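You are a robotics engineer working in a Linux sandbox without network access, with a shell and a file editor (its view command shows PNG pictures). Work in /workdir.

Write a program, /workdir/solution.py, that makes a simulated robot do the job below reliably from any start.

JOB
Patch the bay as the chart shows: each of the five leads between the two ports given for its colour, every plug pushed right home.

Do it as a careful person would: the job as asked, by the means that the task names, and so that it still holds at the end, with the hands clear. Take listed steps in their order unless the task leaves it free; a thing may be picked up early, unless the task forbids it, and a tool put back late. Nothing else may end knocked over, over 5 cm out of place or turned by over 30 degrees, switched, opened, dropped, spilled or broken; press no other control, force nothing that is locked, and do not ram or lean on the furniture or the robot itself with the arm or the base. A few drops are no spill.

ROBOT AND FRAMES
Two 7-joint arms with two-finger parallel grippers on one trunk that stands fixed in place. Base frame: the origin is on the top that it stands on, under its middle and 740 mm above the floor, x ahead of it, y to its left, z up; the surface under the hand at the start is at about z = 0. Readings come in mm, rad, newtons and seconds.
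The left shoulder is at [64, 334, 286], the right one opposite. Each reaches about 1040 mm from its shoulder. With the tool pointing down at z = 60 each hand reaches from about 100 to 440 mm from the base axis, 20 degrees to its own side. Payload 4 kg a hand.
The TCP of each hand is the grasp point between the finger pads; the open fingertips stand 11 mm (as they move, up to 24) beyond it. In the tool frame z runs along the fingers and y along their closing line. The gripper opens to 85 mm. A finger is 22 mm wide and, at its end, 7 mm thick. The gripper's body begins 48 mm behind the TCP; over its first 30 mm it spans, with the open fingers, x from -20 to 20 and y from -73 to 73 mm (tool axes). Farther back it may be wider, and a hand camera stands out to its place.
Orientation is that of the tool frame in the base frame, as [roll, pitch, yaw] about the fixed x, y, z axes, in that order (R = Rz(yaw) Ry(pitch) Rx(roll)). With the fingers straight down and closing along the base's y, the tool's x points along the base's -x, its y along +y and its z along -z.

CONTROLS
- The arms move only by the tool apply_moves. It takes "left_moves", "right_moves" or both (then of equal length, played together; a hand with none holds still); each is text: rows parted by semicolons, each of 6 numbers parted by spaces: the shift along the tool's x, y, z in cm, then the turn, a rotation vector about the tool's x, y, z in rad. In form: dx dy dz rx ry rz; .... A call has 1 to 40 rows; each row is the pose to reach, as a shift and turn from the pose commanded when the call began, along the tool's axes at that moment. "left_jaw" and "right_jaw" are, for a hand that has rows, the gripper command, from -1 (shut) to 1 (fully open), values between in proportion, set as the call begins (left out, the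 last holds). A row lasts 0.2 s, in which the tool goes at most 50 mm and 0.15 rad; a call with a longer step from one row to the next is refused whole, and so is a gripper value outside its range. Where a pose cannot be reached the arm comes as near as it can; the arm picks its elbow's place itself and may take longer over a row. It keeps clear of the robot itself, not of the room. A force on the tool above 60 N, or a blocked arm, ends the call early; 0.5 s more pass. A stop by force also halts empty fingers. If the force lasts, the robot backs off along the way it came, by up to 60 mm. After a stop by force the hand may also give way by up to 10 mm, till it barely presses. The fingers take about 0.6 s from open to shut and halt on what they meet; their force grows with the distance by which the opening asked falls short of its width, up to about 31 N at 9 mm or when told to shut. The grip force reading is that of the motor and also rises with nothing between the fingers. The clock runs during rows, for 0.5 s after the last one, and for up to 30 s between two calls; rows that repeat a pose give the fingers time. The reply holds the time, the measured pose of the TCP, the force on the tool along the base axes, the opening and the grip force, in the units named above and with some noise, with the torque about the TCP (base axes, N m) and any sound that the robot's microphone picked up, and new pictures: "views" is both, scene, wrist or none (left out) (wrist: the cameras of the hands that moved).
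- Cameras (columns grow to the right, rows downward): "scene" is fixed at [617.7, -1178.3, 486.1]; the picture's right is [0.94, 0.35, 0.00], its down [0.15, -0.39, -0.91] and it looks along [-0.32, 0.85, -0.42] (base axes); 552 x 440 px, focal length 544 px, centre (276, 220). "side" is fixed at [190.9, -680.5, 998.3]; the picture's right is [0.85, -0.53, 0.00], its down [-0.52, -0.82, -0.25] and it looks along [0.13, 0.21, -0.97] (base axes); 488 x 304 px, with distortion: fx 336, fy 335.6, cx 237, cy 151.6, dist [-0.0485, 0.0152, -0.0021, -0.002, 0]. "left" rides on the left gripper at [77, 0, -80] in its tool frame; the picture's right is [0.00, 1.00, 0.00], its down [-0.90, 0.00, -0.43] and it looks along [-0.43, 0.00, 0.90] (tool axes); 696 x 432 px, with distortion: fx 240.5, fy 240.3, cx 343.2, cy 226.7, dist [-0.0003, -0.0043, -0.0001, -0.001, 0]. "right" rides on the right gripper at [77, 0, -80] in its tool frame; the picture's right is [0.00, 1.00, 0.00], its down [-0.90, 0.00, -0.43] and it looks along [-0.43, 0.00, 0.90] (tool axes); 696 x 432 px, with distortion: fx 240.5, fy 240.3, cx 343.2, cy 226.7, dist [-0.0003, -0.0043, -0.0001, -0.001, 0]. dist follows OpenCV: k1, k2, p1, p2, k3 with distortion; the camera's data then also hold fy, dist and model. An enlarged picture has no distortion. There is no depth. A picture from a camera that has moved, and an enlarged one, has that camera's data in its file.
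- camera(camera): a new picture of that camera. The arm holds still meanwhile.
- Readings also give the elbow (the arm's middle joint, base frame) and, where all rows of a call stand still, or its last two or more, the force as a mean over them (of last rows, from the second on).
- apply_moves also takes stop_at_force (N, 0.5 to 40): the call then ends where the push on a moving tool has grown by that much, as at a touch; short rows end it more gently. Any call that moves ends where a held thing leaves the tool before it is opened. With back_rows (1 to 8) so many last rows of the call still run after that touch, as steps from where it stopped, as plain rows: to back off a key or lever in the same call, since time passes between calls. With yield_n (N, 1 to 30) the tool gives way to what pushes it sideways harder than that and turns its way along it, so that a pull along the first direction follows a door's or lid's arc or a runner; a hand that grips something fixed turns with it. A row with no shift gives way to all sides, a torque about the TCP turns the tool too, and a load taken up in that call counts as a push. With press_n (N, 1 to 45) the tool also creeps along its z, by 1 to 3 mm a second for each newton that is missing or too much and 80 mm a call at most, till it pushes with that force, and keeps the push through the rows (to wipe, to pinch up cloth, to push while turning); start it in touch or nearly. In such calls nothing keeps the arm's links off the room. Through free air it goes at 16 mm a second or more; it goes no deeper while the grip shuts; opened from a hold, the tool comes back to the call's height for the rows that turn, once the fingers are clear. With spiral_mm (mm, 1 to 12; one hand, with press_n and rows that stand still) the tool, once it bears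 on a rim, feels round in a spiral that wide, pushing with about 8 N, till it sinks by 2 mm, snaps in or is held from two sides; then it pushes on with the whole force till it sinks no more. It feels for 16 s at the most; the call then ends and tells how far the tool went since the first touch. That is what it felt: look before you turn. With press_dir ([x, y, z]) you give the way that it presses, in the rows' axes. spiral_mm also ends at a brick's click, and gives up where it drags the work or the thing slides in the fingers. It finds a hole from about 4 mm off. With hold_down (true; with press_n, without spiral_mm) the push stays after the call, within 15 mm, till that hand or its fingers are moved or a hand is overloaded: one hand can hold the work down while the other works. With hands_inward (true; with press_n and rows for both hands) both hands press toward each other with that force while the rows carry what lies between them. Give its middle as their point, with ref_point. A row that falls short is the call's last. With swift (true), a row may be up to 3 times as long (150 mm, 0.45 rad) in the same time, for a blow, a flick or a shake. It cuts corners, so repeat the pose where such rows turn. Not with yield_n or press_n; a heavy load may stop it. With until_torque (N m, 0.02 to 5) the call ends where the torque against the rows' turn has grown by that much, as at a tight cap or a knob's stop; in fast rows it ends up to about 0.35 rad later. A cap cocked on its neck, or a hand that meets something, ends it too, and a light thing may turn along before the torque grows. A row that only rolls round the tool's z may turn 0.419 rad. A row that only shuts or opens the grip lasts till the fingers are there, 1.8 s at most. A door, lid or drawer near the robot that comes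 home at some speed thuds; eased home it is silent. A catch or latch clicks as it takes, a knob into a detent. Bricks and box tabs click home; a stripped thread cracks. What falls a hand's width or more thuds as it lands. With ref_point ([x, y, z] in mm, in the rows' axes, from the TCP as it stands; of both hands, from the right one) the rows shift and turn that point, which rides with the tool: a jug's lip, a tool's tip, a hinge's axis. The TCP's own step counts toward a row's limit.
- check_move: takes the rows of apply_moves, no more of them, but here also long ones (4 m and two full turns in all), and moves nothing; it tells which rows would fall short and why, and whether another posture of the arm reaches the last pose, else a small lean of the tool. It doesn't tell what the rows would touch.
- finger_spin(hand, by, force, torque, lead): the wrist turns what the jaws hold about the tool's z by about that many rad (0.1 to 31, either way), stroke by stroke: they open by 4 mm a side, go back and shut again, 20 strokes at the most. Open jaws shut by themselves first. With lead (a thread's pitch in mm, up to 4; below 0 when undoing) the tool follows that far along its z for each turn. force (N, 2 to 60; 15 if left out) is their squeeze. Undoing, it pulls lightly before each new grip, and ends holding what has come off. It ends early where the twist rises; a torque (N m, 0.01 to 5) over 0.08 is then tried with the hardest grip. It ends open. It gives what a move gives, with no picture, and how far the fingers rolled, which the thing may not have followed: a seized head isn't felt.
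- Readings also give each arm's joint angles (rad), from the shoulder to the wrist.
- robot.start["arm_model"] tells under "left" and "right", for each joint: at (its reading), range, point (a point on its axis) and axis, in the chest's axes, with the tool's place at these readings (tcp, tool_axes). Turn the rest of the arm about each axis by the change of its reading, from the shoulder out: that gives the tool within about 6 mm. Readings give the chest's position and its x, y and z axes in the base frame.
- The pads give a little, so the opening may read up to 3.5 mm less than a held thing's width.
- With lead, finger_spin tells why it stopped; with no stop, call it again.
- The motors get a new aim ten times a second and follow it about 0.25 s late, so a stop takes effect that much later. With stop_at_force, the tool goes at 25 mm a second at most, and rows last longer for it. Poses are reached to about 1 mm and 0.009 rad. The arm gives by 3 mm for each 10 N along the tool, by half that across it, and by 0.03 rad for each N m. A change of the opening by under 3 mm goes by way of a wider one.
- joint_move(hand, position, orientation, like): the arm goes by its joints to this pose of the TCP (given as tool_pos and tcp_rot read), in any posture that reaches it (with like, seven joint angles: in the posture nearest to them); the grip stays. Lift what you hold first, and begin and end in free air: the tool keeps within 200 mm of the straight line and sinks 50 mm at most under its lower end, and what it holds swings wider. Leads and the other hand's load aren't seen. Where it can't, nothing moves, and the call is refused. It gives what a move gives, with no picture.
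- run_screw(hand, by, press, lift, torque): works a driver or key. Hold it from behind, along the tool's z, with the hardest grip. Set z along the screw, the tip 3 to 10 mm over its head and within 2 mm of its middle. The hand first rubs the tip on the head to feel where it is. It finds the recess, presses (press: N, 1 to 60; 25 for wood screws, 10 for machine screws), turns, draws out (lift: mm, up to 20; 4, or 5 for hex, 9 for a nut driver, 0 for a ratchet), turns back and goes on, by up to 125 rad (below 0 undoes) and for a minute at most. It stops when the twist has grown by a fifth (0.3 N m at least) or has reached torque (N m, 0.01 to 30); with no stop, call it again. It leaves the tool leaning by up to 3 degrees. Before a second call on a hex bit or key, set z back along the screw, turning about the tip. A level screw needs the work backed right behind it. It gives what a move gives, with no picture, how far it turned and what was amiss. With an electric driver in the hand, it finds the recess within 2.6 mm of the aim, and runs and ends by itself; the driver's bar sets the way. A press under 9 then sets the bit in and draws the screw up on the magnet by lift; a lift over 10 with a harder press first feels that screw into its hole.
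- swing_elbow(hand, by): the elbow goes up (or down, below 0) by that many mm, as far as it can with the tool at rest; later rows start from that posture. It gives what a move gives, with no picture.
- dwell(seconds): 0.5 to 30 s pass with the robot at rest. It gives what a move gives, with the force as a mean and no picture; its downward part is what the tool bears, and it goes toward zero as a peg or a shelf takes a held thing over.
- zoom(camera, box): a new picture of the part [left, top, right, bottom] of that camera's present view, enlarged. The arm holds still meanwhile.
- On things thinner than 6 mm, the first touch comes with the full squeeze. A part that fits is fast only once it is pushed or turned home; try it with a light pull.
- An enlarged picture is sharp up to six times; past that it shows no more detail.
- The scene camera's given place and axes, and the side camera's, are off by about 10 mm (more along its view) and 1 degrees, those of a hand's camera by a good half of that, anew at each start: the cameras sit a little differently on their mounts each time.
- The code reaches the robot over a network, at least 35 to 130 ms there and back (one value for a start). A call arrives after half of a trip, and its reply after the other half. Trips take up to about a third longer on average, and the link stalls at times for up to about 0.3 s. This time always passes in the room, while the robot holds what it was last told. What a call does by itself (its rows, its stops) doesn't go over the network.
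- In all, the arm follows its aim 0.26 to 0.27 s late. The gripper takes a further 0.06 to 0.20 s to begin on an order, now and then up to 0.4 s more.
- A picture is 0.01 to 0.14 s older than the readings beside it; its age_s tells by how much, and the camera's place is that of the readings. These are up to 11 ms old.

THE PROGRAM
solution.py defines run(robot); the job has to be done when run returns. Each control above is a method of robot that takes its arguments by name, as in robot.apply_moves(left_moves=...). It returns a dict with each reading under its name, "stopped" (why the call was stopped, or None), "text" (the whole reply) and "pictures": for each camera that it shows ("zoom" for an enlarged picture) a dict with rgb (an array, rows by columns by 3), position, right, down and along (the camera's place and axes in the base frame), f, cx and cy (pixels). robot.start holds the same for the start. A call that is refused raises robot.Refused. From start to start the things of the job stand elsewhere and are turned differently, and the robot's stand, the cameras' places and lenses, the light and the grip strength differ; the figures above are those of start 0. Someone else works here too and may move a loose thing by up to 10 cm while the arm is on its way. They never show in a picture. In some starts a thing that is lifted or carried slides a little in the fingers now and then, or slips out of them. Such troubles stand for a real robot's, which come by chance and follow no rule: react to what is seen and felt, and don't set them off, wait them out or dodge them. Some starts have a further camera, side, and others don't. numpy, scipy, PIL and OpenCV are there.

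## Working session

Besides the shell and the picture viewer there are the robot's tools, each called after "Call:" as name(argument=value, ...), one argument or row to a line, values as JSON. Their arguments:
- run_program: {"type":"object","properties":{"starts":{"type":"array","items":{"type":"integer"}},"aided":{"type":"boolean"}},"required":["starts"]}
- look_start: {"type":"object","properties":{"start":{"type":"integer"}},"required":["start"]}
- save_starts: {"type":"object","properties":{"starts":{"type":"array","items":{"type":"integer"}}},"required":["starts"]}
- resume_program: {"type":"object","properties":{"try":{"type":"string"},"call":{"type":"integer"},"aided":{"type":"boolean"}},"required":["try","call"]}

Start 0 reads:
clock: 0.0
left_tool_pos: [453.0, -77.6, 385.5]
left_tcp_rot: [3.141, 0.0, 3.142]
left_wrist_force: [-0.3, 0.0, 0.3]
left_wrist_torque: [-0.01, 0.03, 0.0]
left_finger_gap: 85.2
left_grip_force: 0.1
left_joint angles: [0.75, 0.681, -0.157, 0.634, 0.101, 1.831, 2.295]
left_elbow: [257.8, 154.0, 616.3]
right_tool_pos: [435.5, -478.2, 295.2]
right_tcp_rot: [-3.142, 0.002, -3.142]
right_wrist_force: [1.2, -0.3, -0.4]
right_wrist_torque: [0.01, 0.0, -0.05]
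right_finger_gap: 85.4
right_grip_force: 0.0
right_joint angles: [0.29, 0.307, 0.899, 1.637, -0.248, 1.314, -2.492]
right_elbow: [188.9, -299.0, 685.5]
chest position: [-0.1, 0.3, 285.7]
chest axes: [[1.0, 0.0, 0.0], [0.0, 1.0, 0.0], [0.0, 0.0, 1.0]]
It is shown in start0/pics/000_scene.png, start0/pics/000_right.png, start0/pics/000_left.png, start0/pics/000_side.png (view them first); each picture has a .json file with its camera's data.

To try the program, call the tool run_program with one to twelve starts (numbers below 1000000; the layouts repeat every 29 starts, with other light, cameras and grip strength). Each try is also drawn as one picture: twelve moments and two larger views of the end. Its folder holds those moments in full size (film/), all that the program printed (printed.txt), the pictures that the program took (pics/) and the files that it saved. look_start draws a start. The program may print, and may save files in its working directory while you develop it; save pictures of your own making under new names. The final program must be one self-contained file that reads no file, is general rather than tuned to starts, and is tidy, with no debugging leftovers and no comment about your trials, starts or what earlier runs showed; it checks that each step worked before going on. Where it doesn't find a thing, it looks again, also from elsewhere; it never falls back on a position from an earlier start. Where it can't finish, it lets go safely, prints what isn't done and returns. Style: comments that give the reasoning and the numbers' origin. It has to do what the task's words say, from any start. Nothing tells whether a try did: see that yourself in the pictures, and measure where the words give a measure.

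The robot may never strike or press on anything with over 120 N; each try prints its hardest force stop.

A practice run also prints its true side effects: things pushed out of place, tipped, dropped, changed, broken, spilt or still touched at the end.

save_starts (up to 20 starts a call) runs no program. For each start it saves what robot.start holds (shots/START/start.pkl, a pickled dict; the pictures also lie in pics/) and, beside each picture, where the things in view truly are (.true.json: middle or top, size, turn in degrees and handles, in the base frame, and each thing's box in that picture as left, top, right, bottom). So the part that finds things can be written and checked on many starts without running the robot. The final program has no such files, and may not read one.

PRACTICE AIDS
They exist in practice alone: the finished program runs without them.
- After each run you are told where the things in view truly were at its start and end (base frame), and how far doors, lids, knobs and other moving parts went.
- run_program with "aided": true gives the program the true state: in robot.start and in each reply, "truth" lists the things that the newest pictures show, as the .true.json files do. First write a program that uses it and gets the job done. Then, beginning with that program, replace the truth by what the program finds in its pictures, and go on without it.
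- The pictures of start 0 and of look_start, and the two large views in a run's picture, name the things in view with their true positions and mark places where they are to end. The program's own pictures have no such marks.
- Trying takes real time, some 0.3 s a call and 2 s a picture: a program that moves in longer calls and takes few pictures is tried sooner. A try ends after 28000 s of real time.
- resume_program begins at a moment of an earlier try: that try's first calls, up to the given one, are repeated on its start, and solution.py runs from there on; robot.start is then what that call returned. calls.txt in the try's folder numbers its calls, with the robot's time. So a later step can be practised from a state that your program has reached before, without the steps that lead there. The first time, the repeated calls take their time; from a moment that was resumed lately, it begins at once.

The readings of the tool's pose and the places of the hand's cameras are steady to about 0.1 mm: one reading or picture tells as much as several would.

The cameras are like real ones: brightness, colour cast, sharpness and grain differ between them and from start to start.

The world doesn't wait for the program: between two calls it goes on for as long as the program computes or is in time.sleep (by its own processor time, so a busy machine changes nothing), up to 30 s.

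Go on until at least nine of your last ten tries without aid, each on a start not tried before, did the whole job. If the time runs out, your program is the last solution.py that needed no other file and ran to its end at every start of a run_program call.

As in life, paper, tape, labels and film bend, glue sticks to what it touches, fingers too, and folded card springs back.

```bash
cd /workdir; ls -laR . | head -50; nproc; free -g; python3 -c "import numpy, scipy, cv2, PIL; print(numpy.__version__, scipy.__version__, cv2.__version__, PIL.__version__)"; python3 --version
```

```text
.:
total 16
drwxr-xr-x  4 agent agent 4096 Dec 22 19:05 .
drwxr-xr-x 22 root  root  4096 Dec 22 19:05 ..
drwxr-xr-x  2 agent agent 4096 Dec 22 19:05 pics
drwxr-xr-x  3 agent agent 4096 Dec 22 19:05 start0

./pics:
total 8
drwxr-xr-x 2 agent agent 4096 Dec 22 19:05 .
drwxr-xr-x 4 agent agent 4096 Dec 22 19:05 ..

./start0:
total 12
drwxr-xr-x 3 agent agent 4096 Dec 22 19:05 .
drwxr-xr-x 4 agent agent 4096 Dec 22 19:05 ..
drwxr-xr-x 2 agent agent 4096 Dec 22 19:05 pics

./start0/pics:
total 1440
drwxr-xr-x 2 agent agent   4096 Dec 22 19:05 .
drwxr-xr-x 3 agent agent   4096 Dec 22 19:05 ..
-rw-r--r-- 1 agent agent    271 Jan  1  1970 000_left.json
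-rw-r--r-- 1 agent agent 410249 Jan  1  1970 000_left.png
-rw-r--r-- 1 agent agent    272 Jan  1  1970 000_right.json
-rw-r--r-- 1 agent agent 442908 Jan  1  1970 000_right.png
-rw-r--r-- 1 agent agent    194 Jan  1  1970 000_scene.json
-rw-r--r-- 1 agent agent 371206 Jan  1  1970 000_scene.png
-rw-r--r-- 1 agent agent    275 Jan  1  1970 000_side.json
-rw-r--r-- 1 agent agent 214820 Jan  1  1970 000_side.png
2
               total        used        free      shared  buff/cache   available
Mem:               3           0           3           0           0           3
Swap:              0           0           0
2.3.5 1.16.1 4.12.0 12.3.0
Python 3.13.15
```

View /workdir/start0/pics/000_scene.png

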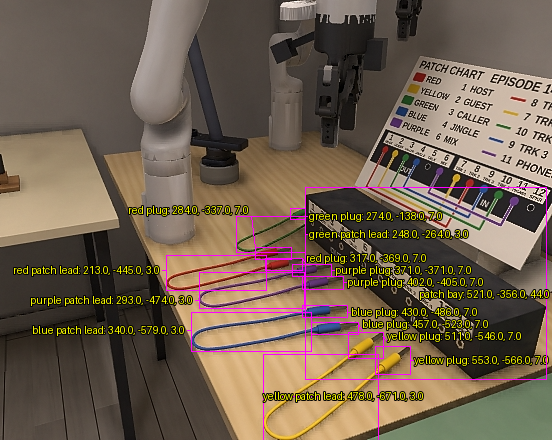

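View /workdir/start0/pics/000_right.png

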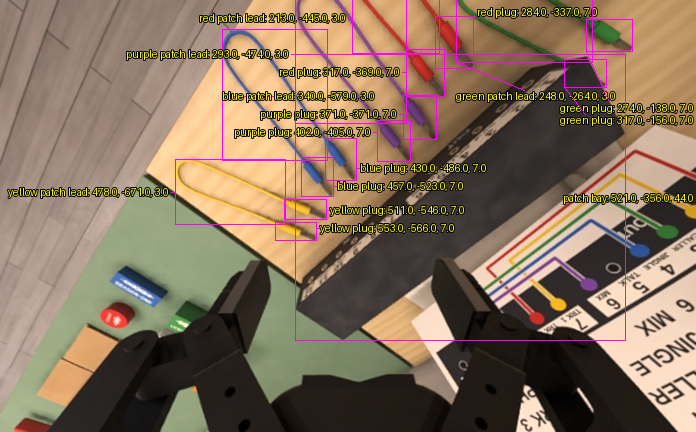

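View /workdir/start0/pics/000_left.png

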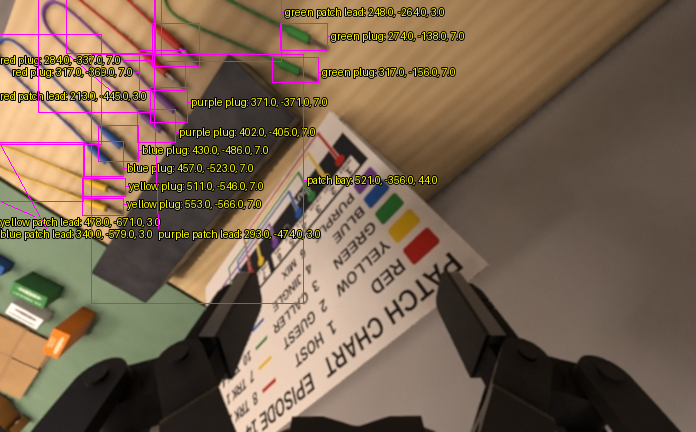

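View /workdir/start0/pics/000_side.png

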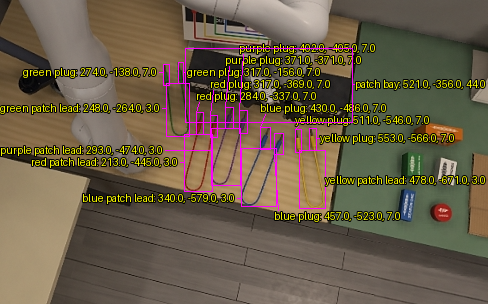

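Call:
save_starts(
  starts=[0,1,2,3,4,5,6,7,8,9,10,11,12,13,14],
)

```text
shots/0: start.pkl, pics/000_scene.true.json, pics/000_right.true.json, pics/000_left.true.json, pics/000_side.true.json
shots/1: start.pkl, pics/000_scene.true.json, pics/000_right.true.json, pics/000_left.true.json, pics/000_side.true.json
shots/2: start.pkl, pics/000_scene.true.json, pics/000_right.true.json, pics/000_left.true.json, pics/000_side.true.json
shots/3: start.pkl, pics/000_scene.true.json, pics/000_right.true.json, pics/000_left.true.json, pics/000_side.true.json
shots/4: start.pkl, pics/000_scene.true.json, pics/000_right.true.json, pics/000_left.true.json, pics/000_side.true.json
shots/5: start.pkl, pics/000_scene.true.json, pics/000_right.true.json, pics/000_left.true.json, pics/000_side.true.json
shots/6: start.pkl, pics/000_scene.true.json, pics/000_right.true.json, pics/000_left.true.json, pics/000_side.true.json
shots/7: start.pkl, pics/000_scene.true.json, pics/000_right.true.json, pics/000_left.true.json, pics/000_side.true.json
shots/8: start.pkl, pics/000_scene.true.json, pics/000_right.true.json, pics/000_left.true.json, pics/000_side.true.json
shots/9: start.pkl, pics/000_scene.true.json, pics/000_right.true.json, pics/000_left.true.json, pics/000_side.true.json
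shots/10: start.pkl, pics/000_scene.true.json, pics/000_right.true.json, pics/000_left.true.json, pics/000_side.true.json
shots/11: start.pkl, pics/000_scene.true.json, pics/000_right.true.json, pics/000_left.true.json, pics/000_side.true.json
shots/12: start.pkl, pics/000_scene.true.json, pics/000_right.true.json, pics/000_left.true.json, pics/000_side.true.json
shots/13: start.pkl, pics/000_scene.true.json, pics/000_right.true.json, pics/000_left.true.json, pics/000_side.true.json
shots/14: start.pkl, pics/000_scene.true.json, pics/000_right.true.json, pics/000_left.true.json, pics/000_side.true.json
```

```bash
cd /workdir; cat start0/pics/*.json; ls -R shots | head -40
```

```text
{"position": [376.0, -78.2, 465.5], "right": [-0.0017, 1.0, -0.0002], "down": [0.903, 0.0017, 0.4295], "along": [0.4295, 0.0005, -0.903], "f": 240.5, "cx": 343.2, "cy": 226.7, "fy": 240.3, "dist": [-0.0003, -0.0043, -0.0001, -0.001, 0], "model": "radial", "age_s": 0.014}{"position": [358.5, -477.7, 375.5], "right": [-0.0016, 1.0, -0.0008], "down": [0.9022, 0.0018, 0.4313], "along": [0.4313, -0.0, -0.9022], "f": 240.5, "cx": 343.2, "cy": 226.7, "fy": 240.3, "dist": [-0.0003, -0.0043, -0.0001, -0.001, 0], "model": "radial", "age_s": 0.021}{"position": [617.7, -1178.3, 486.1], "right": [0.9367, 0.35, 0.0], "down": [0.1458, -0.3902, -0.9091], "along": [-0.3182, 0.8516, -0.4166], "f": 544.5, "cx": 276.0, "cy": 220.0, "age_s": 0.084}{"position": [190.9, -680.5, 998.3], "right": [0.8454, -0.5341, 0.0], "down": [-0.5174, -0.8189, -0.2485], "along": [0.1327, 0.2101, -0.9686], "f": 336.0, "cx": 237.0, "cy": 151.6, "fy": 335.6, "dist": [-0.0485, 0.0152, -0.0021, -0.002, 0], "model": "radial", "age_s": 0.099}shots:
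0
1
10
11
12
13
14
2
3
4
5
6
7
8
9

shots/0:
pics
start.pkl

shots/0/pics:
000_left.json
000_left.png
000_left.true.json
000_right.json
000_right.png
000_right.true.json
000_scene.json
000_scene.png
000_scene.true.json
000_side.json
000_side.png
000_side.true.json

shots/1:
pics
start.pkl

shots/1/pics:
```

Call:
save_starts(
  starts=[15,16,17,18,19,20,21,22,23,24,25,26,27,28],
)

```text
shots/15: start.pkl, pics/000_scene.true.json, pics/000_right.true.json, pics/000_left.true.json, pics/000_side.true.json
shots/16: start.pkl, pics/000_scene.true.json, pics/000_right.true.json, pics/000_left.true.json, pics/000_side.true.json
shots/17: start.pkl, pics/000_scene.true.json, pics/000_right.true.json, pics/000_left.true.json, pics/000_side.true.json
shots/18: start.pkl, pics/000_scene.true.json, pics/000_right.true.json, pics/000_left.true.json, pics/000_side.true.json
shots/19: start.pkl, pics/000_scene.true.json, pics/000_right.true.json, pics/000_left.true.json, pics/000_side.true.json
shots/20: start.pkl, pics/000_scene.true.json, pics/000_right.true.json, pics/000_left.true.json, pics/000_side.true.json
shots/21: start.pkl, pics/000_scene.true.json, pics/000_right.true.json, pics/000_left.true.json, pics/000_side.true.json
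shots/22: start.pkl, pics/000_scene.true.json, pics/000_right.true.json, pics/000_left.true.json, pics/000_side.true.json
shots/23: start.pkl, pics/000_scene.true.json, pics/000_right.true.json, pics/000_left.true.json, pics/000_side.true.json
shots/24: start.pkl, pics/000_scene.true.json, pics/000_right.true.json, pics/000_left.true.json, pics/000_side.true.json
shots/25: start.pkl, pics/000_scene.true.json, pics/000_right.true.json, pics/000_left.true.json, pics/000_side.true.json
shots/26: start.pkl, pics/000_scene.true.json, pics/000_right.true.json, pics/000_left.true.json, pics/000_side.true.json
shots/27: start.pkl, pics/000_scene.true.json, pics/000_right.true.json, pics/000_left.true.json, pics/000_side.true.json
shots/28: start.pkl, pics/000_scene.true.json, pics/000_right.true.json, pics/000_left.true.json, pics/000_side.true.json
```

```bash
cd /workdir; cat shots/0/pics/000_scene.true.json; echo; python3 -c "
import pickle
s=pickle.load(open('shots/0/start.pkl','rb'))
for k,v in s.items():
    if k=='pictures':
        for c,p in v.items(): print(c,{a:(b if a!='rgb' else b.shape) for a,b in p.items()})
    else: print(k,repr(v))
"
```

```text
{"time_s": 0.0, "things": [{"name": "red patch lead", "centre": [213.0, -445.0, 3.0], "corners": [[149.0, -489.0, 2.0], [174.0, -512.0, 2.0], [293.0, -394.0, 7.0], [260.0, -363.0, 7.0]], "top_z": 7.0, "box": [166, 255, 266, 290]}, {"name": "red plug", "centre": [284.0, -337.0, 7.0], "size": [14.0, 14.0, 74.0], "yaw": -43.0, "tilt": 90, "foot_top_z": [0.0, 14.0], "box": [255, 247, 291, 259]}, {"name": "red plug", "centre": [317.0, -369.0, 7.0], "size": [14.0, 14.0, 74.0], "yaw": -43.0, "tilt": 90, "foot_top_z": [0.0, 14.0], "box": [265, 258, 302, 270]}, {"name": "yellow patch lead", "centre": [478.0, -671.0, 3.0], "corners":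 [[431.0, -732.0, 2.0], [461.0, -746.0, 2.0], [538.0, -597.0, 7.0], [496.0, -578.0, 7.0]], "top_z": 7.0, "box": [263, 354, 378, 440]}, {"name": "yellow plug", "centre": [511.0, -546.0, 7.0], "size": [14.0, 14.0, 74.0], "yaw": -25.0, "tilt": 90, "foot_top_z": [0.0, 14.0], "box": [348, 332, 383, 358]}, {"name": "yellow plug", "centre": [553.0, -566.0, 7.0], "size": [14.0, 14.0, 74.0], "yaw": -25.0, "tilt": 90, "foot_top_z": [0.0, 14.0], "box": [375, 346, 410, 374]}, {"name": "green patch lead", "centre": [248.0, -264.0, 3.0], "corners": [[204.0, -328.0, 2.0], [235.0, -340.0, 2.0], [304.0, -188.0, 7.0], [261.0, -171.0, 7.0]], "top_z": 7.0, "box": [236, 216, 305, 252]}, {"name": "green plug", "centre": [274.0, -138.0, 7.0], "size": [14.0, 14.0, 74.0], "yaw": -22.0, "tilt": 90, "foot_top_z": [0.0, 14.0], "box": [290, 208, 305, 219]}, {"name": "green plug", "centre": [317.0, -156.0, 7.0], "size": [14.0, 14.0, 74.0], "yaw": -22.0, "tilt": 90, "foot_top_z": [0.0, 14.0]}, {"name": "blue patch lead", "centre": [340.0, -579.0, 3.0], "corners": [[289.0, -637.0, 2.0], [428.0, -544.0, 7.0], [401.0, -506.0, 7.0], [269.0, -609.0, 2.0]], "top_z": 7.0, "box": [191, 312, 311, 351]}, {"name": "blue plug", "centre": [430.0, -486.0, 7.0], "size": [14.0, 14.0, 74.0], "yaw": -54.0, "tilt": 90, "foot_top_z": [0.0, 14.0], "box": [302, 305, 347, 317]}, {"name": "blue plug", "centre": [457.0, -523.0, 7.0], "size": [14.0, 14.0, 74.0], "yaw": -54.0, "tilt": 90, "foot_top_z": [0.0, 14.0], "box": [311, 322, 358, 334]}, {"name": "purple patch lead", "centre": [293.0, -474.0, 3.0], "corners": [[249.0, -537.0, 2.0], [377.0, -429.0, 7.0], [346.0, -395.0, 7.0], [226.0, -512.0, 2.0]], "top_z": 7.0, "box": [199, 272, 304, 308]}, {"name": "purple plug", "centre": [371.0, -371.0, 7.0], "size": [14.0, 14.0, 74.0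], "yaw": -48.0, "tilt": 90, "foot_top_z": [0.0, 14.0], "box": [292, 264, 331, 276]}, {"name": "purple plug", "centre": [402.0, -405.0, 7.0], "size": [14.0, 14.0, 74.0], "yaw": -48.0, "tilt": 90, "foot_top_z": [0.0, 14.0], "box": [302, 276, 343, 289]}, {"name": "patch bay", "centre": [521.0, -356.0, 44.0], "size": [483.0, 110.0, 88.0], "yaw": -44.0, "tilt": 0, "foot_top_z": [0.0, 88.0], "box": [305, 187, 546, 379]}]}
stopped None
text 'clock: 0.0\nleft_tool_pos: [453.0, -77.6, 385.5]\nleft_tcp_rot: [3.141, 0.0, 3.142]\nleft_wrist_force: [-0.3, 0.0, 0.3]\nleft_wrist_torque: [-0.01, 0.03, 0.0]\nleft_finger_gap: 85.2\nleft_grip_force: 0.1\nleft_joint angles: [0.75, 0.681, -0.157, 0.634, 0.101, 1.831, 2.295]\nleft_elbow: [257.8, 154.0, 616.3]\nright_tool_pos: [435.5, -478.2, 295.2]\nright_tcp_rot: [-3.142, 0.002, -3.142]\nright_wrist_force: [1.2, -0.3, -0.4]\nright_wrist_torque: [0.01, 0.0, -0.05]\nright_finger_gap: 85.4\nright_grip_force: 0.0\nright_joint angles: [0.29, 0.307, 0.899, 1.637, -0.248, 1.314, -2.492]\nright_elbow: [188.9, -299.0, 685.5]\nchest position: [-0.1, 0.3, 285.7]\nchest axes: [[1.0, 0.0, 0.0], [0.0, 1.0, 0.0], [0.0, 0.0, 1.0]]'
clock 0.0
left_tool_pos [453.0, -77.6, 385.5]
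left_tcp_rot [3.141, 0.0, 3.142]
left_wrist_force [-0.3, 0.0, 0.3]
left_wrist_torque [-0.01, 0.03, 0.0]
left_finger_gap 85.2
left_grip_force 0.1
left_joint angles [0.75, 0.681, -0.157, 0.634, 0.101, 1.831, 2.295]
left_elbow [257.8, 154.0, 616.3]
right_tool_pos [435.5, -478.2, 295.2]
right_tcp_rot [-3.142, 0.002, -3.142]
right_wrist_force [1.2, -0.3, -0.4]
right_wrist_torque [0.01, 0.0, -0.05]
right_finger_gap 85.4
right_grip_force 0.0
right_joint angles [0.29, 0.307, 0.899, 1.637, -0.248, 1.314, -2.492]
right_elbow [188.9, -299.0, 685.5]
chest position [-0.1, 0.3, 285.7]
chest axes [[1.0, 0.0, 0.0], [0.0, 1.0, 0.0], [0.0, 0.0, 1.0]]
scene {'position': array([  617.7, -1178.3,   486.1]), 'right': array([0.9367, 0.35  , 0.    ]), 'down': array([ 0.1458, -0.3902, -0.9091]), 'along': array([-0.3182,  0.8516, -0.4166]), 'f': 544.5, 'cx': 276.0, 'cy': 220.0, 'age_s': 0.084, 'rgb': (440, 552, 3)}
right {'position': array([ 358.5, -477.7,  375.5]), 'right': array([-1.6e-03,  1.0e+00, -8.0e-04]), 'down': array([0.9022, 0.0018, 0.4313]), 'along': array([ 0.4313, -0.    , -0.9022]), 'f': 240.5, 'cx': 343.2, 'cy': 226.7, 'fy': 240.3, 'dist': array([-0.0003, -0.0043, -0.0001, -0.001 ,  0.    ]), 'model': 'radial', 'age_s': 0.021, 'rgb': (432, 696, 3)}
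left {'position': array([376. , -78.2, 465.5]), 'right': array([-1.7e-03,  1.0e+00, -2.0e-04]), 'down': array([0.903 , 0.0017, 0.4295]), 'along': array([ 4.295e-01,  5.000e-04, -9.030e-01]), 'f': 240.5, 'cx': 343.2, 'cy': 226.7, 'fy': 240.3, 'dist': array([-0.0003, -0.0043, -0.0001, -0.001 ,  0.    ]), 'model': 'radial', 'age_s': 0.014, 'rgb': (432, 696, 3)}
side {'position': array([ 190.9, -680.5,  998.3]), 'right': array([ 0.8454, -0.5341,  0.    ]), 'down': array([-0.5174, -0.8189, -0.2485]), 'along': array([ 0.1327,  0.2101, -0.9686]), 'f': 336.0, 'cx': 237.0, 'cy': 151.6, 'fy': 335.6, 'dist': array([-0.0485,  0.0152, -0.0021, -0.002 ,  0.    ]), 'model': 'radial', 'age_s': 0.099, 'rgb': (304, 488, 3)}
arm_model {'left': {'at': [0.74997, 0.6805, -0.15691, 0.63443, 0.10193, 1.8312, 2.29563], 'range': [[-3.05433, 3.05433], [-2.19911, 2.19911], [-3.05433, 3.05433], [0.03491, 2.53073], [-3.05433, 3.05433], [-2.04204, 2.04204], [-3.05433, 3.05433]], 'point': [[60.0, 330.0, -128.3], [63.7, 333.9, 0.0], [164.9, 248.4, 163.5], [256.9, 154.1, 327.7], [385.6, -0.8, 382.0], [453.3, -77.5, 409.3], [453.2, -77.7, 241.8]], 'axis': [[0.0, 0.0, -1.0], [0.6816, 0.7317, 0.0], [0.4604, -0.4289, 0.7772], [0.7621, 0.6399, -0.0984], [0.6406, -0.7233, 0.2577], [0.7486, 0.663, 0.0], [0.0001, -0.0001, -1.0]], 'slides': [False, False, False, False, False, False, False], 'tcp': [453.2, -77.7, 99.8], 'tool_axes': [[-1.0, 0.0, -0.0001], [0.0, 1.0, -0.0001], [0.0001, -0.0001, -1.0]]}, 'right': {'at': [0.29007, 0.30735, 0.8985, 1.63782, -0.24766, 1.31441, -2.49285], 'range': [[-3.05433, 3.05433], [-2.19911, 2.19911], [-3.05433, 3.05433], [0.03491, 2.53073], [-3.05433, 3.05433], [-2.04204, 2.04204], [-3.05433, 3.05433]], 'point': [[60.0, -330.0, -128.3], [61.5, -335.2, 0.0], [124.4, -323.1, 200.6],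 [188.8, -299.7, 399.6], [353.0, -416.3, 345.6], [434.8, -478.1, 318.9], [435.2, -478.1, 151.4]], 'axis': [[0.0, 0.0, 1.0], [-0.286, 0.9582, 0.0], [-0.29, -0.0865, -0.9531], [0.5365, 0.81, -0.2368], [-0.7713, 0.5845, 0.2518], [0.6041, 0.7969, 0.0005], [-0.0018, 0.0007, 1.0]], 'slides': [False, False, False, False, False, False, False], 'tcp': [435.4, -478.2, 9.4], 'tool_axes': [[-1.0, -0.0002, -0.0018], [-0.0002, 1.0, -0.0007], [0.0018, -0.0007, -1.0]]}}
```

```bash
cd /workdir; cat > tools_sheet.py <<'E'
import pickle, json, numpy as np, cv2, glob
for s in range(29):
    st=pickle.load(open(f'shots/{s}/start.pkl','rb'))
    th={}
    for f in glob.glob(f'shots/{s}/pics/*.true.json'):
        for t in json.load(open(f))['things']:
            th[(t['name'],tuple(t['centre']))]=t
    bay=[t for t in th.values() if t['name']=='patch bay'][0]
    a=np.radians(bay['yaw']); ex=np.array([np.cos(a),np.sin(a)]); ey=np.array([-np.sin(a),np.cos(a)])
    print(s,'bay',bay['centre'],bay['size'],bay['yaw'],'L',st['left_tool_pos'],'R',st['right_tool_pos'],list(st['pictures']), 'scene',st['pictures']['scene']['position'])
    for t in sorted(th.values(),key=lambda t:t['name']):
        if 'plug' in t['name']:
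            d=np.array(t['centre'][:2])-bay['centre'][:2]
            print('   ',t['name'][:3],np.round([d@ex,d@ey]).astype(int),t['yaw']-bay['yaw'],end=';')
    print()
    print('   other',set(t['name'] for t in th.values() if 'plug' not in t['name'] and 'lead' not in t['name']))
E
python3 tools_sheet.py
python3 - <<'E'
import cv2, numpy as np
for k in range(3):
    ims=[cv2.imread(f'/workdir/shots/{s}/pics/000_scene.png') for s in range(k*10,min(29,k*10+10))]
    ims=[cv2.resize(i,(480,380)) for i in ims]
    while len(ims)<12: ims.append(np.zeros_like(ims[0]))
    cv2.imwrite(f'/workdir/pics/scenes{k}.png',np.vstack([np.hstack(ims[r*4:r*4+4]) for r in range(3)]))
E
```

```text
0 bay [521.0, -356.0, 44.0] [483.0, 110.0, 88.0] -44.0 L [453.0, -77.6, 385.5] R [435.5, -478.2, 295.2] ['scene', 'right', 'left', 'side'] scene [  617.7 -1178.3   486.1]
    blu [  25 -157] -10.0;    blu [  70 -165] -10.0;    gre [-329  -15] 22.0;    gre [-286    2] 22.0;    pur [ -97 -115] -4.0;    pur [ -52 -118] -4.0;    red [-184 -151] 1.0;    red [-138 -151] 1.0;    yel [ 125 -144] 19.0;    yel [ 169 -129] 19.0;
   other {'patch bay'}Traceback (most recent call last):
  File "/workdir/tools_sheet.py", line 8, in <module>
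    bay=[t for t in th.values() if t['name']=='patch bay'][0]
        ~~~~~~~~~~~~~~~~~~~~~~~~~~~~~~~~~~~~~~~~~~~~~~~~~~^^^
IndexError: list index out of range
```

View /workdir/pics/scenes0.png

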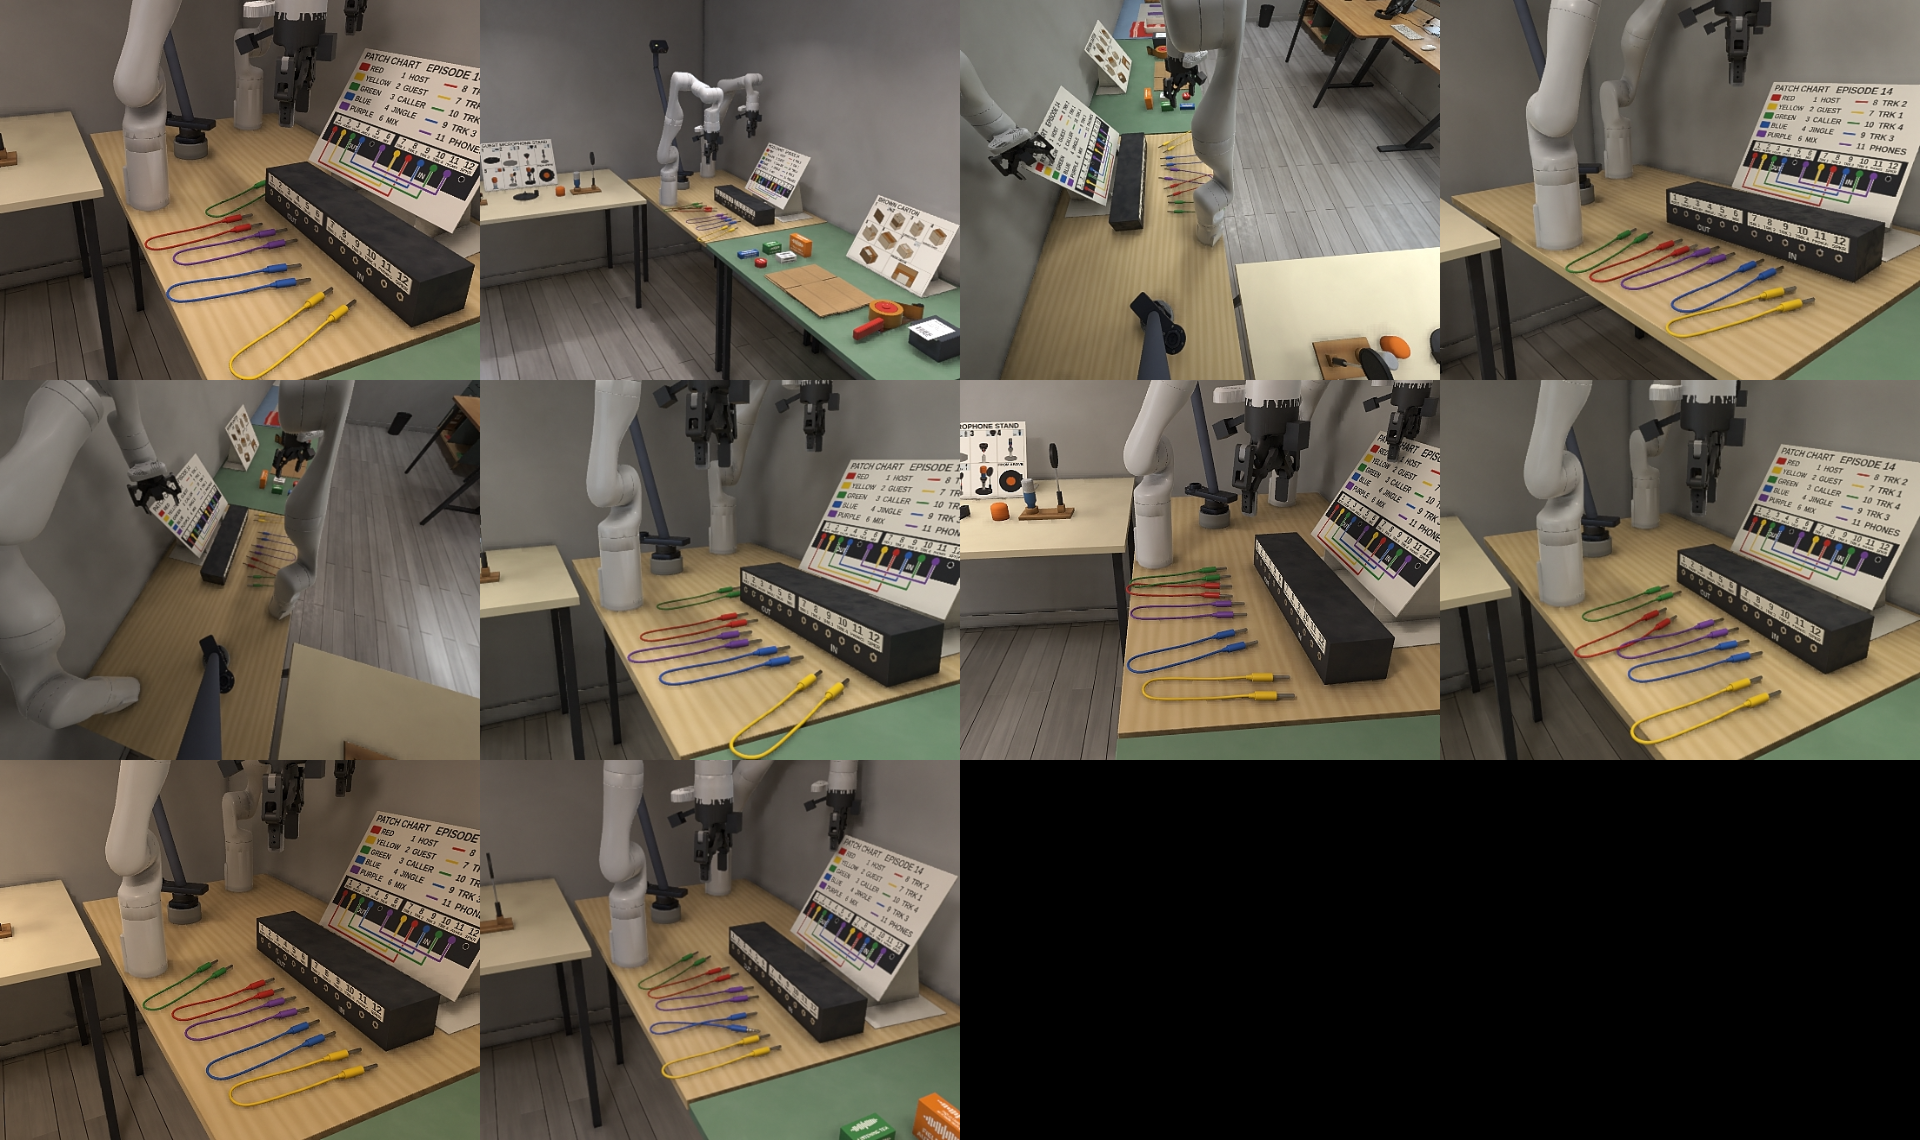

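```bash
cd /workdir; cat shots/1/pics/*.true.json | head -c 3000; echo; cat > tools_sheet.py <<'E'
import pickle, json, numpy as np, cv2, glob
for s in range(29):
    st=pickle.load(open(f'shots/{s}/start.pkl','rb'))
    th={}
    for f in glob.glob(f'shots/{s}/pics/*.true.json'):
        for t in json.load(open(f))['things']:
            th[(t['name'],tuple(t.get('centre',t.get('top',[]))))]=t
    bay=[t for t in th.values() if 'bay' in t['name']]
    if not bay:
        print(s,'no bay',set(t['name'] for t in th.values())); continue
    bay=bay[0]
    a=np.radians(bay['yaw']); ex=np.array([np.cos(a),np.sin(a)]); ey=np.array([-np.sin(a),np.cos(a)])
    print(s,'bay',bay['centre'],bay['size'],bay['yaw'],'L',st['left_tool_pos'],'R',st['right_tool_pos'],len(st['pictures']))
    for t in sorted(th.values(),key=lambda t:t['name']):
        if 'plug' in t['name'] and 'centre' in t:
            d=np.array(t['centre'][:2])-bay['centre'][:2]
            print(' ',t['name'][:3],*np.round([d@ex,d@ey]).astype(int),int(t['yaw']-bay['yaw']),end=';')
    print()
    o=set(t['name'] for t in th.values() if 'plug' not in t['name'] and 'lead' not in t['name'] and 'bay' not in t['name'])
    if o: print('   other',o)
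E
python3 tools_sheet.py
```

```text
{"time_s": 0.0, "things": [{"name": "red patch lead", "centre": [195.0, -394.0, 3.0], "corners": [[128.0, -433.0, 2.0], [290.0, -388.0, 7.0], [276.0, -345.0, 7.0], [118.0, -401.0, 2.0]], "top_z": 7.0, "box": [94, -11, 159, 56]}, {"name": "red plug", "centre": [309.0, -334.0, 7.0], "size": [14.0, 14.0, 74.0], "yaw": -72.0, "tilt": 90, "foot_top_z": [0.0, 14.0], "box": [155, 44, 186, 97]}, {"name": "red plug", "centre": [323.0, -378.0, 7.0], "size": [14.0, 14.0, 74.0], "yaw": -72.0, "tilt": 90, "foot_top_z": [0.0, 14.0], "box": [130, 55, 163, 106]}, {"name": "yellow patch lead", "centre": [447.0, -717.0, 3.0], "corners": [[401.0, -779.0, 2.0], [432.0, -793.0, 2.0], [506.0, -643.0, 7.0], [464.0, -624.0, 7.0]], "top_z": 7.0, "box": [-32, 137, 43, 193]}, {"name": "yellow plug", "centre": [478.0, -592.0, 7.0], "size": [14.0, 14.0, 74.0], "yaw": -24.0, "tilt": 90, "foot_top_z": [0.0, 14.0], "box": [40, 169, 85, 187]}, {"name": "yellow plug", "centre": [520.0, -611.0, 7.0], "size": [14.0, 14.0, 74.0], "yaw": -24.0, "tilt": 90, "foot_top_z": [0.0, 14.0], "box": [42, 191, 84, 207]}, {"name": "green patch lead", "centre": [143.0, -398.0, 5.0], "corners": [[79.0, -441.0, 2.0], [103.0, -465.0, 5.0], [221.0, -346.0, 8.0], [190.0, -315.0, 7.0]], "top_z": 8.0, "box": [132, -11, 145, 1]}, {"name": "green plug", "centre": [212.0, -288.0, 7.0], "size": [14.0, 14.0, 74.0], "yaw": -40.0, "tilt": 90, "foot_top_z": [0.0, 14.0], "box": [171, -12, 208, 15]}, {"name": "green plug", "centre": [247.0, -323.0, 7.0], "size": [14.0, 14.0, 74.0], "yaw": -48.0, "tilt": 89, "foot_top_z": [-1.0, 15.0], "box": [142, -2, 189, 48]}, {"name": "blue patch lead", "centre": [401.0, -591.0, 3.0], "corners": [[340.0, -639.0, 2.0], [366.0, -660.0, 2.0], [477.0, -534.0, 7.0], [441.0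, -505.0, 7.0]], "top_z": 7.0, "box": [-6, 94, 99, 177]}, {"name": "blue plug", "centre": [463.0, -478.0, 7.0], "size": [14.0, 14.0, 74.0], "yaw": -39.0, "tilt": 90, "foot_top_z": [0.0, 14.0], "box": [97, 155, 139, 183]}, {"name": "blue plug", "centre": [499.0, -507.0, 7.0], "size": [14.0, 14.0, 74.0], "yaw": -39.0, "tilt": 90, "foot_top_z": [0.0, 14.0], "box": [90, 175, 131, 200]}, {"name": "purple patch lead", "centre": [324.0, -524.0, 3.0], "corners": [[280.0, -587.0, 2.0], [407.0, -478.0, 7.0], [376.0, -444.0, 7.0], [257.0, -562.0, 2.0]], "top_z": 7.0, "box": [7, 33, 119, 138]}, {"name": "purple plug", "centre": [402.0, -421.0, 7.0], "size": [14.0, 14.0, 74.0], "yaw": -47.0, "tilt": 90, "foot_top_z": [0.0, 14.0], "box": [116, 116, 158, 151]}, {"name": "purple plug", "centre": [433.0, -455.0, 7.0], "size": [14.0, 14.0, 74.0], "yaw": -47.0, "tilt": 90, "foot_top_z": [0.0, 14.0], "box": [104, 135, 146, 169]}, {"name": "patch chart", "centre": [648.0, -187.0, 166.0], "size": [420.0, 193.0, 331.0], "yaw": -47.0, "tilt": 0, "foot_top_z": [0.0, 331.0], "box": [172, 153, 427, 465]}]}{"time_s": 0.0, "things": [{"name": "red patch lead", "centre": [195.0, -394.0, 3.0], "corners": [[128.0, -433.0, 2.0], [290.0, -388.0, 7
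0 bay [521.0, -356.0, 44.0] [483.0, 110.0, 88.0] -44.0 L [453.0, -77.6, 385.5] R [435.5, -478.2, 295.2] 4
  blu 25 -157 -10;  blu 70 -165 -10;  gre -329 -15 22;  gre -286 2 22;  pur -97 -115 -4;  pur -52 -118 -4;  red -184 -151 1;  red -138 -151 1;  yel 125 -144 19;  yel 169 -129 19;
1 no bay {'red patch lead', 'red plug', 'blue plug', 'patch chart', 'green plug', 'yellow plug', 'purple plug', 'purple patch lead', 'yellow patch lead', 'green patch lead', 'blue patch lead'}
2 no bay {'red patch lead', 'red plug', 'blue plug', 'patch chart', 'green plug', 'yellow plug', 'purple plug', 'purple patch lead', 'yellow patch lead', 'green patch lead', 'blue patch lead'}
3 bay [493.0, -309.0, 44.0] [483.0, 110.0, 88.0] -42.0 L [459.8, -13.2, 368.3] R [428.8, -462.0, 352.3] 4
  blu 72 -125 -2;  blu 119 -127 -2;  gre -237 -180 16;  gre -194 -168 16;  pur -37 -134 -6;  pur 9 -139 -6;  red -119 -157 -1;  red -73 -158 -1;  yel 172 -181 -19;  yel 216 -197 -19;
4 no bay {'red patch lead', 'red plug', 'blue plug', 'patch chart', 'green plug', 'yellow plug', 'purple plug', 'purple patch lead', 'yellow patch lead', 'green patch lead', 'blue patch lead'}
5 no bay {'red patch lead', 'red plug', 'blue plug', 'patch chart', 'green plug', 'yellow plug', 'purple plug', 'purple patch lead', 'yellow patch lead', 'green patch lead', 'blue patch lead'}
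6 no bay {'red patch lead', 'red plug', 'blue plug', 'patch chart', 'green plug', 'yellow plug', 'purple plug', 'purple patch lead', 'yellow patch lead', 'green patch lead', 'blue patch lead'}
7 no bay {'red patch lead', 'red plug', 'blue plug', 'patch chart', 'green plug', 'yellow plug', 'purple plug', 'purple patch lead', 'yellow patch lead', 'green patch lead', 'blue patch lead'}
8 no bay {'red patch lead', 'red plug', 'blue plug', 'patch chart', 'green plug', 'yellow plug', 'purple plug', 'purple patch lead', 'yellow patch lead', 'green patch lead', 'blue patch lead'}
9 no bay {'red patch lead', 'red plug', 'blue plug', 'patch chart', 'green plug', 'yellow plug', 'purple plug', 'purple patch lead', 'yellow patch lead', 'green patch lead', 'blue patch lead'}
10 no bay {'red patch lead', 'red plug', 'blue plug', 'patch chart', 'green plug', 'yellow plug', 'purple plug', 'purple patch lead', 'yellow patch lead', 'green patch lead', 'blue patch lead'}
11 no bay {'red patch lead', 'red plug', 'blue plug', 'patch chart', 'green plug', 'yellow plug', 'purple plug', 'purple patch lead', 'yellow patch lead', 'green patch lead', 'blue patch lead'}
12 bay [532.0, -337.0, 44.0] [483.0, 110.0, 88.0] -43.0 L [458.2, -37.9, 385.7] R [435.6, -465.5, 331.4] 4
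  blu 16 -199 -3;  blu 57 -205 -3;  gre -256 -188 29;  gre -218 -172 28;  pur -63 -129 -7;  pur -17 -135 -7;  red -132 -130 203;  red -84 -128 172;  yel 142 -149 -29;  yel 184 -169 -29;
13 no bay {'red patch lead', 'red plug', 'blue plug', 'patch chart', 'green plug', 'yellow plug', 'purple plug', 'purple patch lead', 'yellow patch lead', 'green patch lead', 'blue patch lead'}
14 bay [531.0, -344.0, 44.0] [483.0, 110.0, 88.0] -48.0 L [459.7, -7.3, 385.4] R [431.3, -492.9, 335.4] 4
  blu 55 -178 7;  blu 101 -172 7;  gre -326 -30 -14;  gre -281 -40 -14;  pur -31 -172 12;  pur 13 -163 12;  red -137 -188 13;  red -93 -178 13;  yel 149 -122 2;  yel 195 -120 2;
15 bay [489.0, -309.0, 44.0] [483.0, 110.0, 88.0] -43.0 L [369.0, -72.8, 332.6] R [412.9, -471.7, 364.2] 4
  blu 69 -139 -9;  blu 116 -145 -11;  gre -209 -120 8;  gre -164 -113 8;  pur -10 -123 -10;  pur 33 -142 -15;  red -98 -162 -5;  red -52 -166 -5;  yel 173 -182 -13;  yel 218 -192 -13;
16 no bay {'red patch lead', 'red plug', 'blue plug', 'patch chart', 'green plug', 'yellow plug', 'purple plug', 'purple patch lead', 'yellow patch lead', 'green patch lead', 'blue patch lead'}
17 no bay {'red patch lead', 'red plug', 'blue plug', 'patch chart', 'green plug', 'yellow plug', 'purple plug', 'purple patch lead', 'yellow patch lead', 'green patch lead', 'blue patch lead'}
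18 no bay {'red patch lead', 'red plug', 'blue plug', 'patch chart', 'green plug', 'yellow plug', 'purple plug', 'purple patch lead', 'yellow patch lead', 'green patch lead', 'blue patch lead'}
19 no bay {'red patch lead', 'red plug', 'blue plug', 'patch chart', 'green plug', 'yellow plug', 'purple plug', 'purple patch lead', 'yellow patch lead', 'green patch lead', 'blue patch lead'}
20 no bay {'red patch lead', 'red plug', 'blue plug', 'patch chart', 'green plug', 'yellow plug', 'purple plug', 'purple patch lead', 'yellow patch lead', 'green patch lead', 'blue patch lead'}
21 no bay {'red patch lead', 'red plug', 'blue plug', 'patch chart', 'green plug', 'yellow plug', 'purple plug', 'purple patch lead', 'yellow patch lead', 'green patch lead', 'blue patch lead'}
22 bay [506.0, -333.0, 44.0] [483.0, 110.0, 88.0] -45.0 L [458.6, -35.0, 363.5] R [426.0, -581.4, 308.7] 4
  blu 41 -168 -2;  blu 86 -170 -2;  gre -267 -136 26;  gre -226 -116 26;  pur -36 -128 2;  pur 8 -138 6;  red -124 -175 23;  red -99 -157 26;  yel 159 -202 23;  yel 201 -184 23;
23 no bay {'red patch lead', 'red plug', 'blue plug', 'patch chart', 'green plug', 'yellow plug', 'purple plug', 'purple patch lead', 'yellow patch lead', 'green patch lead', 'blue patch lead'}
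24 no bay {'red patch lead', 'red plug', 'blue plug', 'patch chart', 'green plug', 'yellow plug', 'purple plug', 'purple patch lead', 'yellow patch lead', 'green patch lead', 'blue patch lead'}
25 bay [522.0, -325.0, 44.0] [483.0, 110.0, 88.0] -43.0 L [459.5, -15.0, 379.2] R [405.6, -465.6, 353.6] 4
  blu 79 -164 -3;  blu 95 -174 13;  gre -240 -199 6;  gre -194 -194 6;  pur -35 -161 13;  pur 10 -151 13;  red -142 -149 -8;  red -97 -155 -8;  yel 158 -189 -31;  yel 175 -187 -23;
26 no bay {'red patch lead', 'red plug', 'blue plug', 'patch chart', 'green plug', 'yellow plug', 'purple plug', 'purple patch lead', 'yellow patch lead', 'green patch lead', 'blue patch lead'}
27 bay [523.0, -338.0, 44.0] [483.0, 110.0, 88.0] -48.0 L [459.7, -3.5, 385.6] R [432.6, -453.7, 346.8] 4
  blu 91 -126 -10;  blu 136 -134 -10;  gre -227 -192 23;  gre -182 -155 21;  pur -17 -157 -8;  pur 29 -163 -8;  red -103 -159 -7;  red -66 -168 -9;  yel 248 -130 -15;  yel 291 -141 -15;
28 bay [549.0, -358.0, 44.0] [483.0, 110.0, 88.0] -44.0 L [454.2, -71.3, 385.5] R [409.5, -631.1, 278.8] 4
  blu 43 -188 -8;  blu 89 -195 -8;  gre -220 -142 8;  gre -175 -136 8;  pur -63 -142 189;  pur -24 -138 165;  red -133 -148 6;  red -92 -153 7;  yel 206 -127 6;  yel 251 -122 6;
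```

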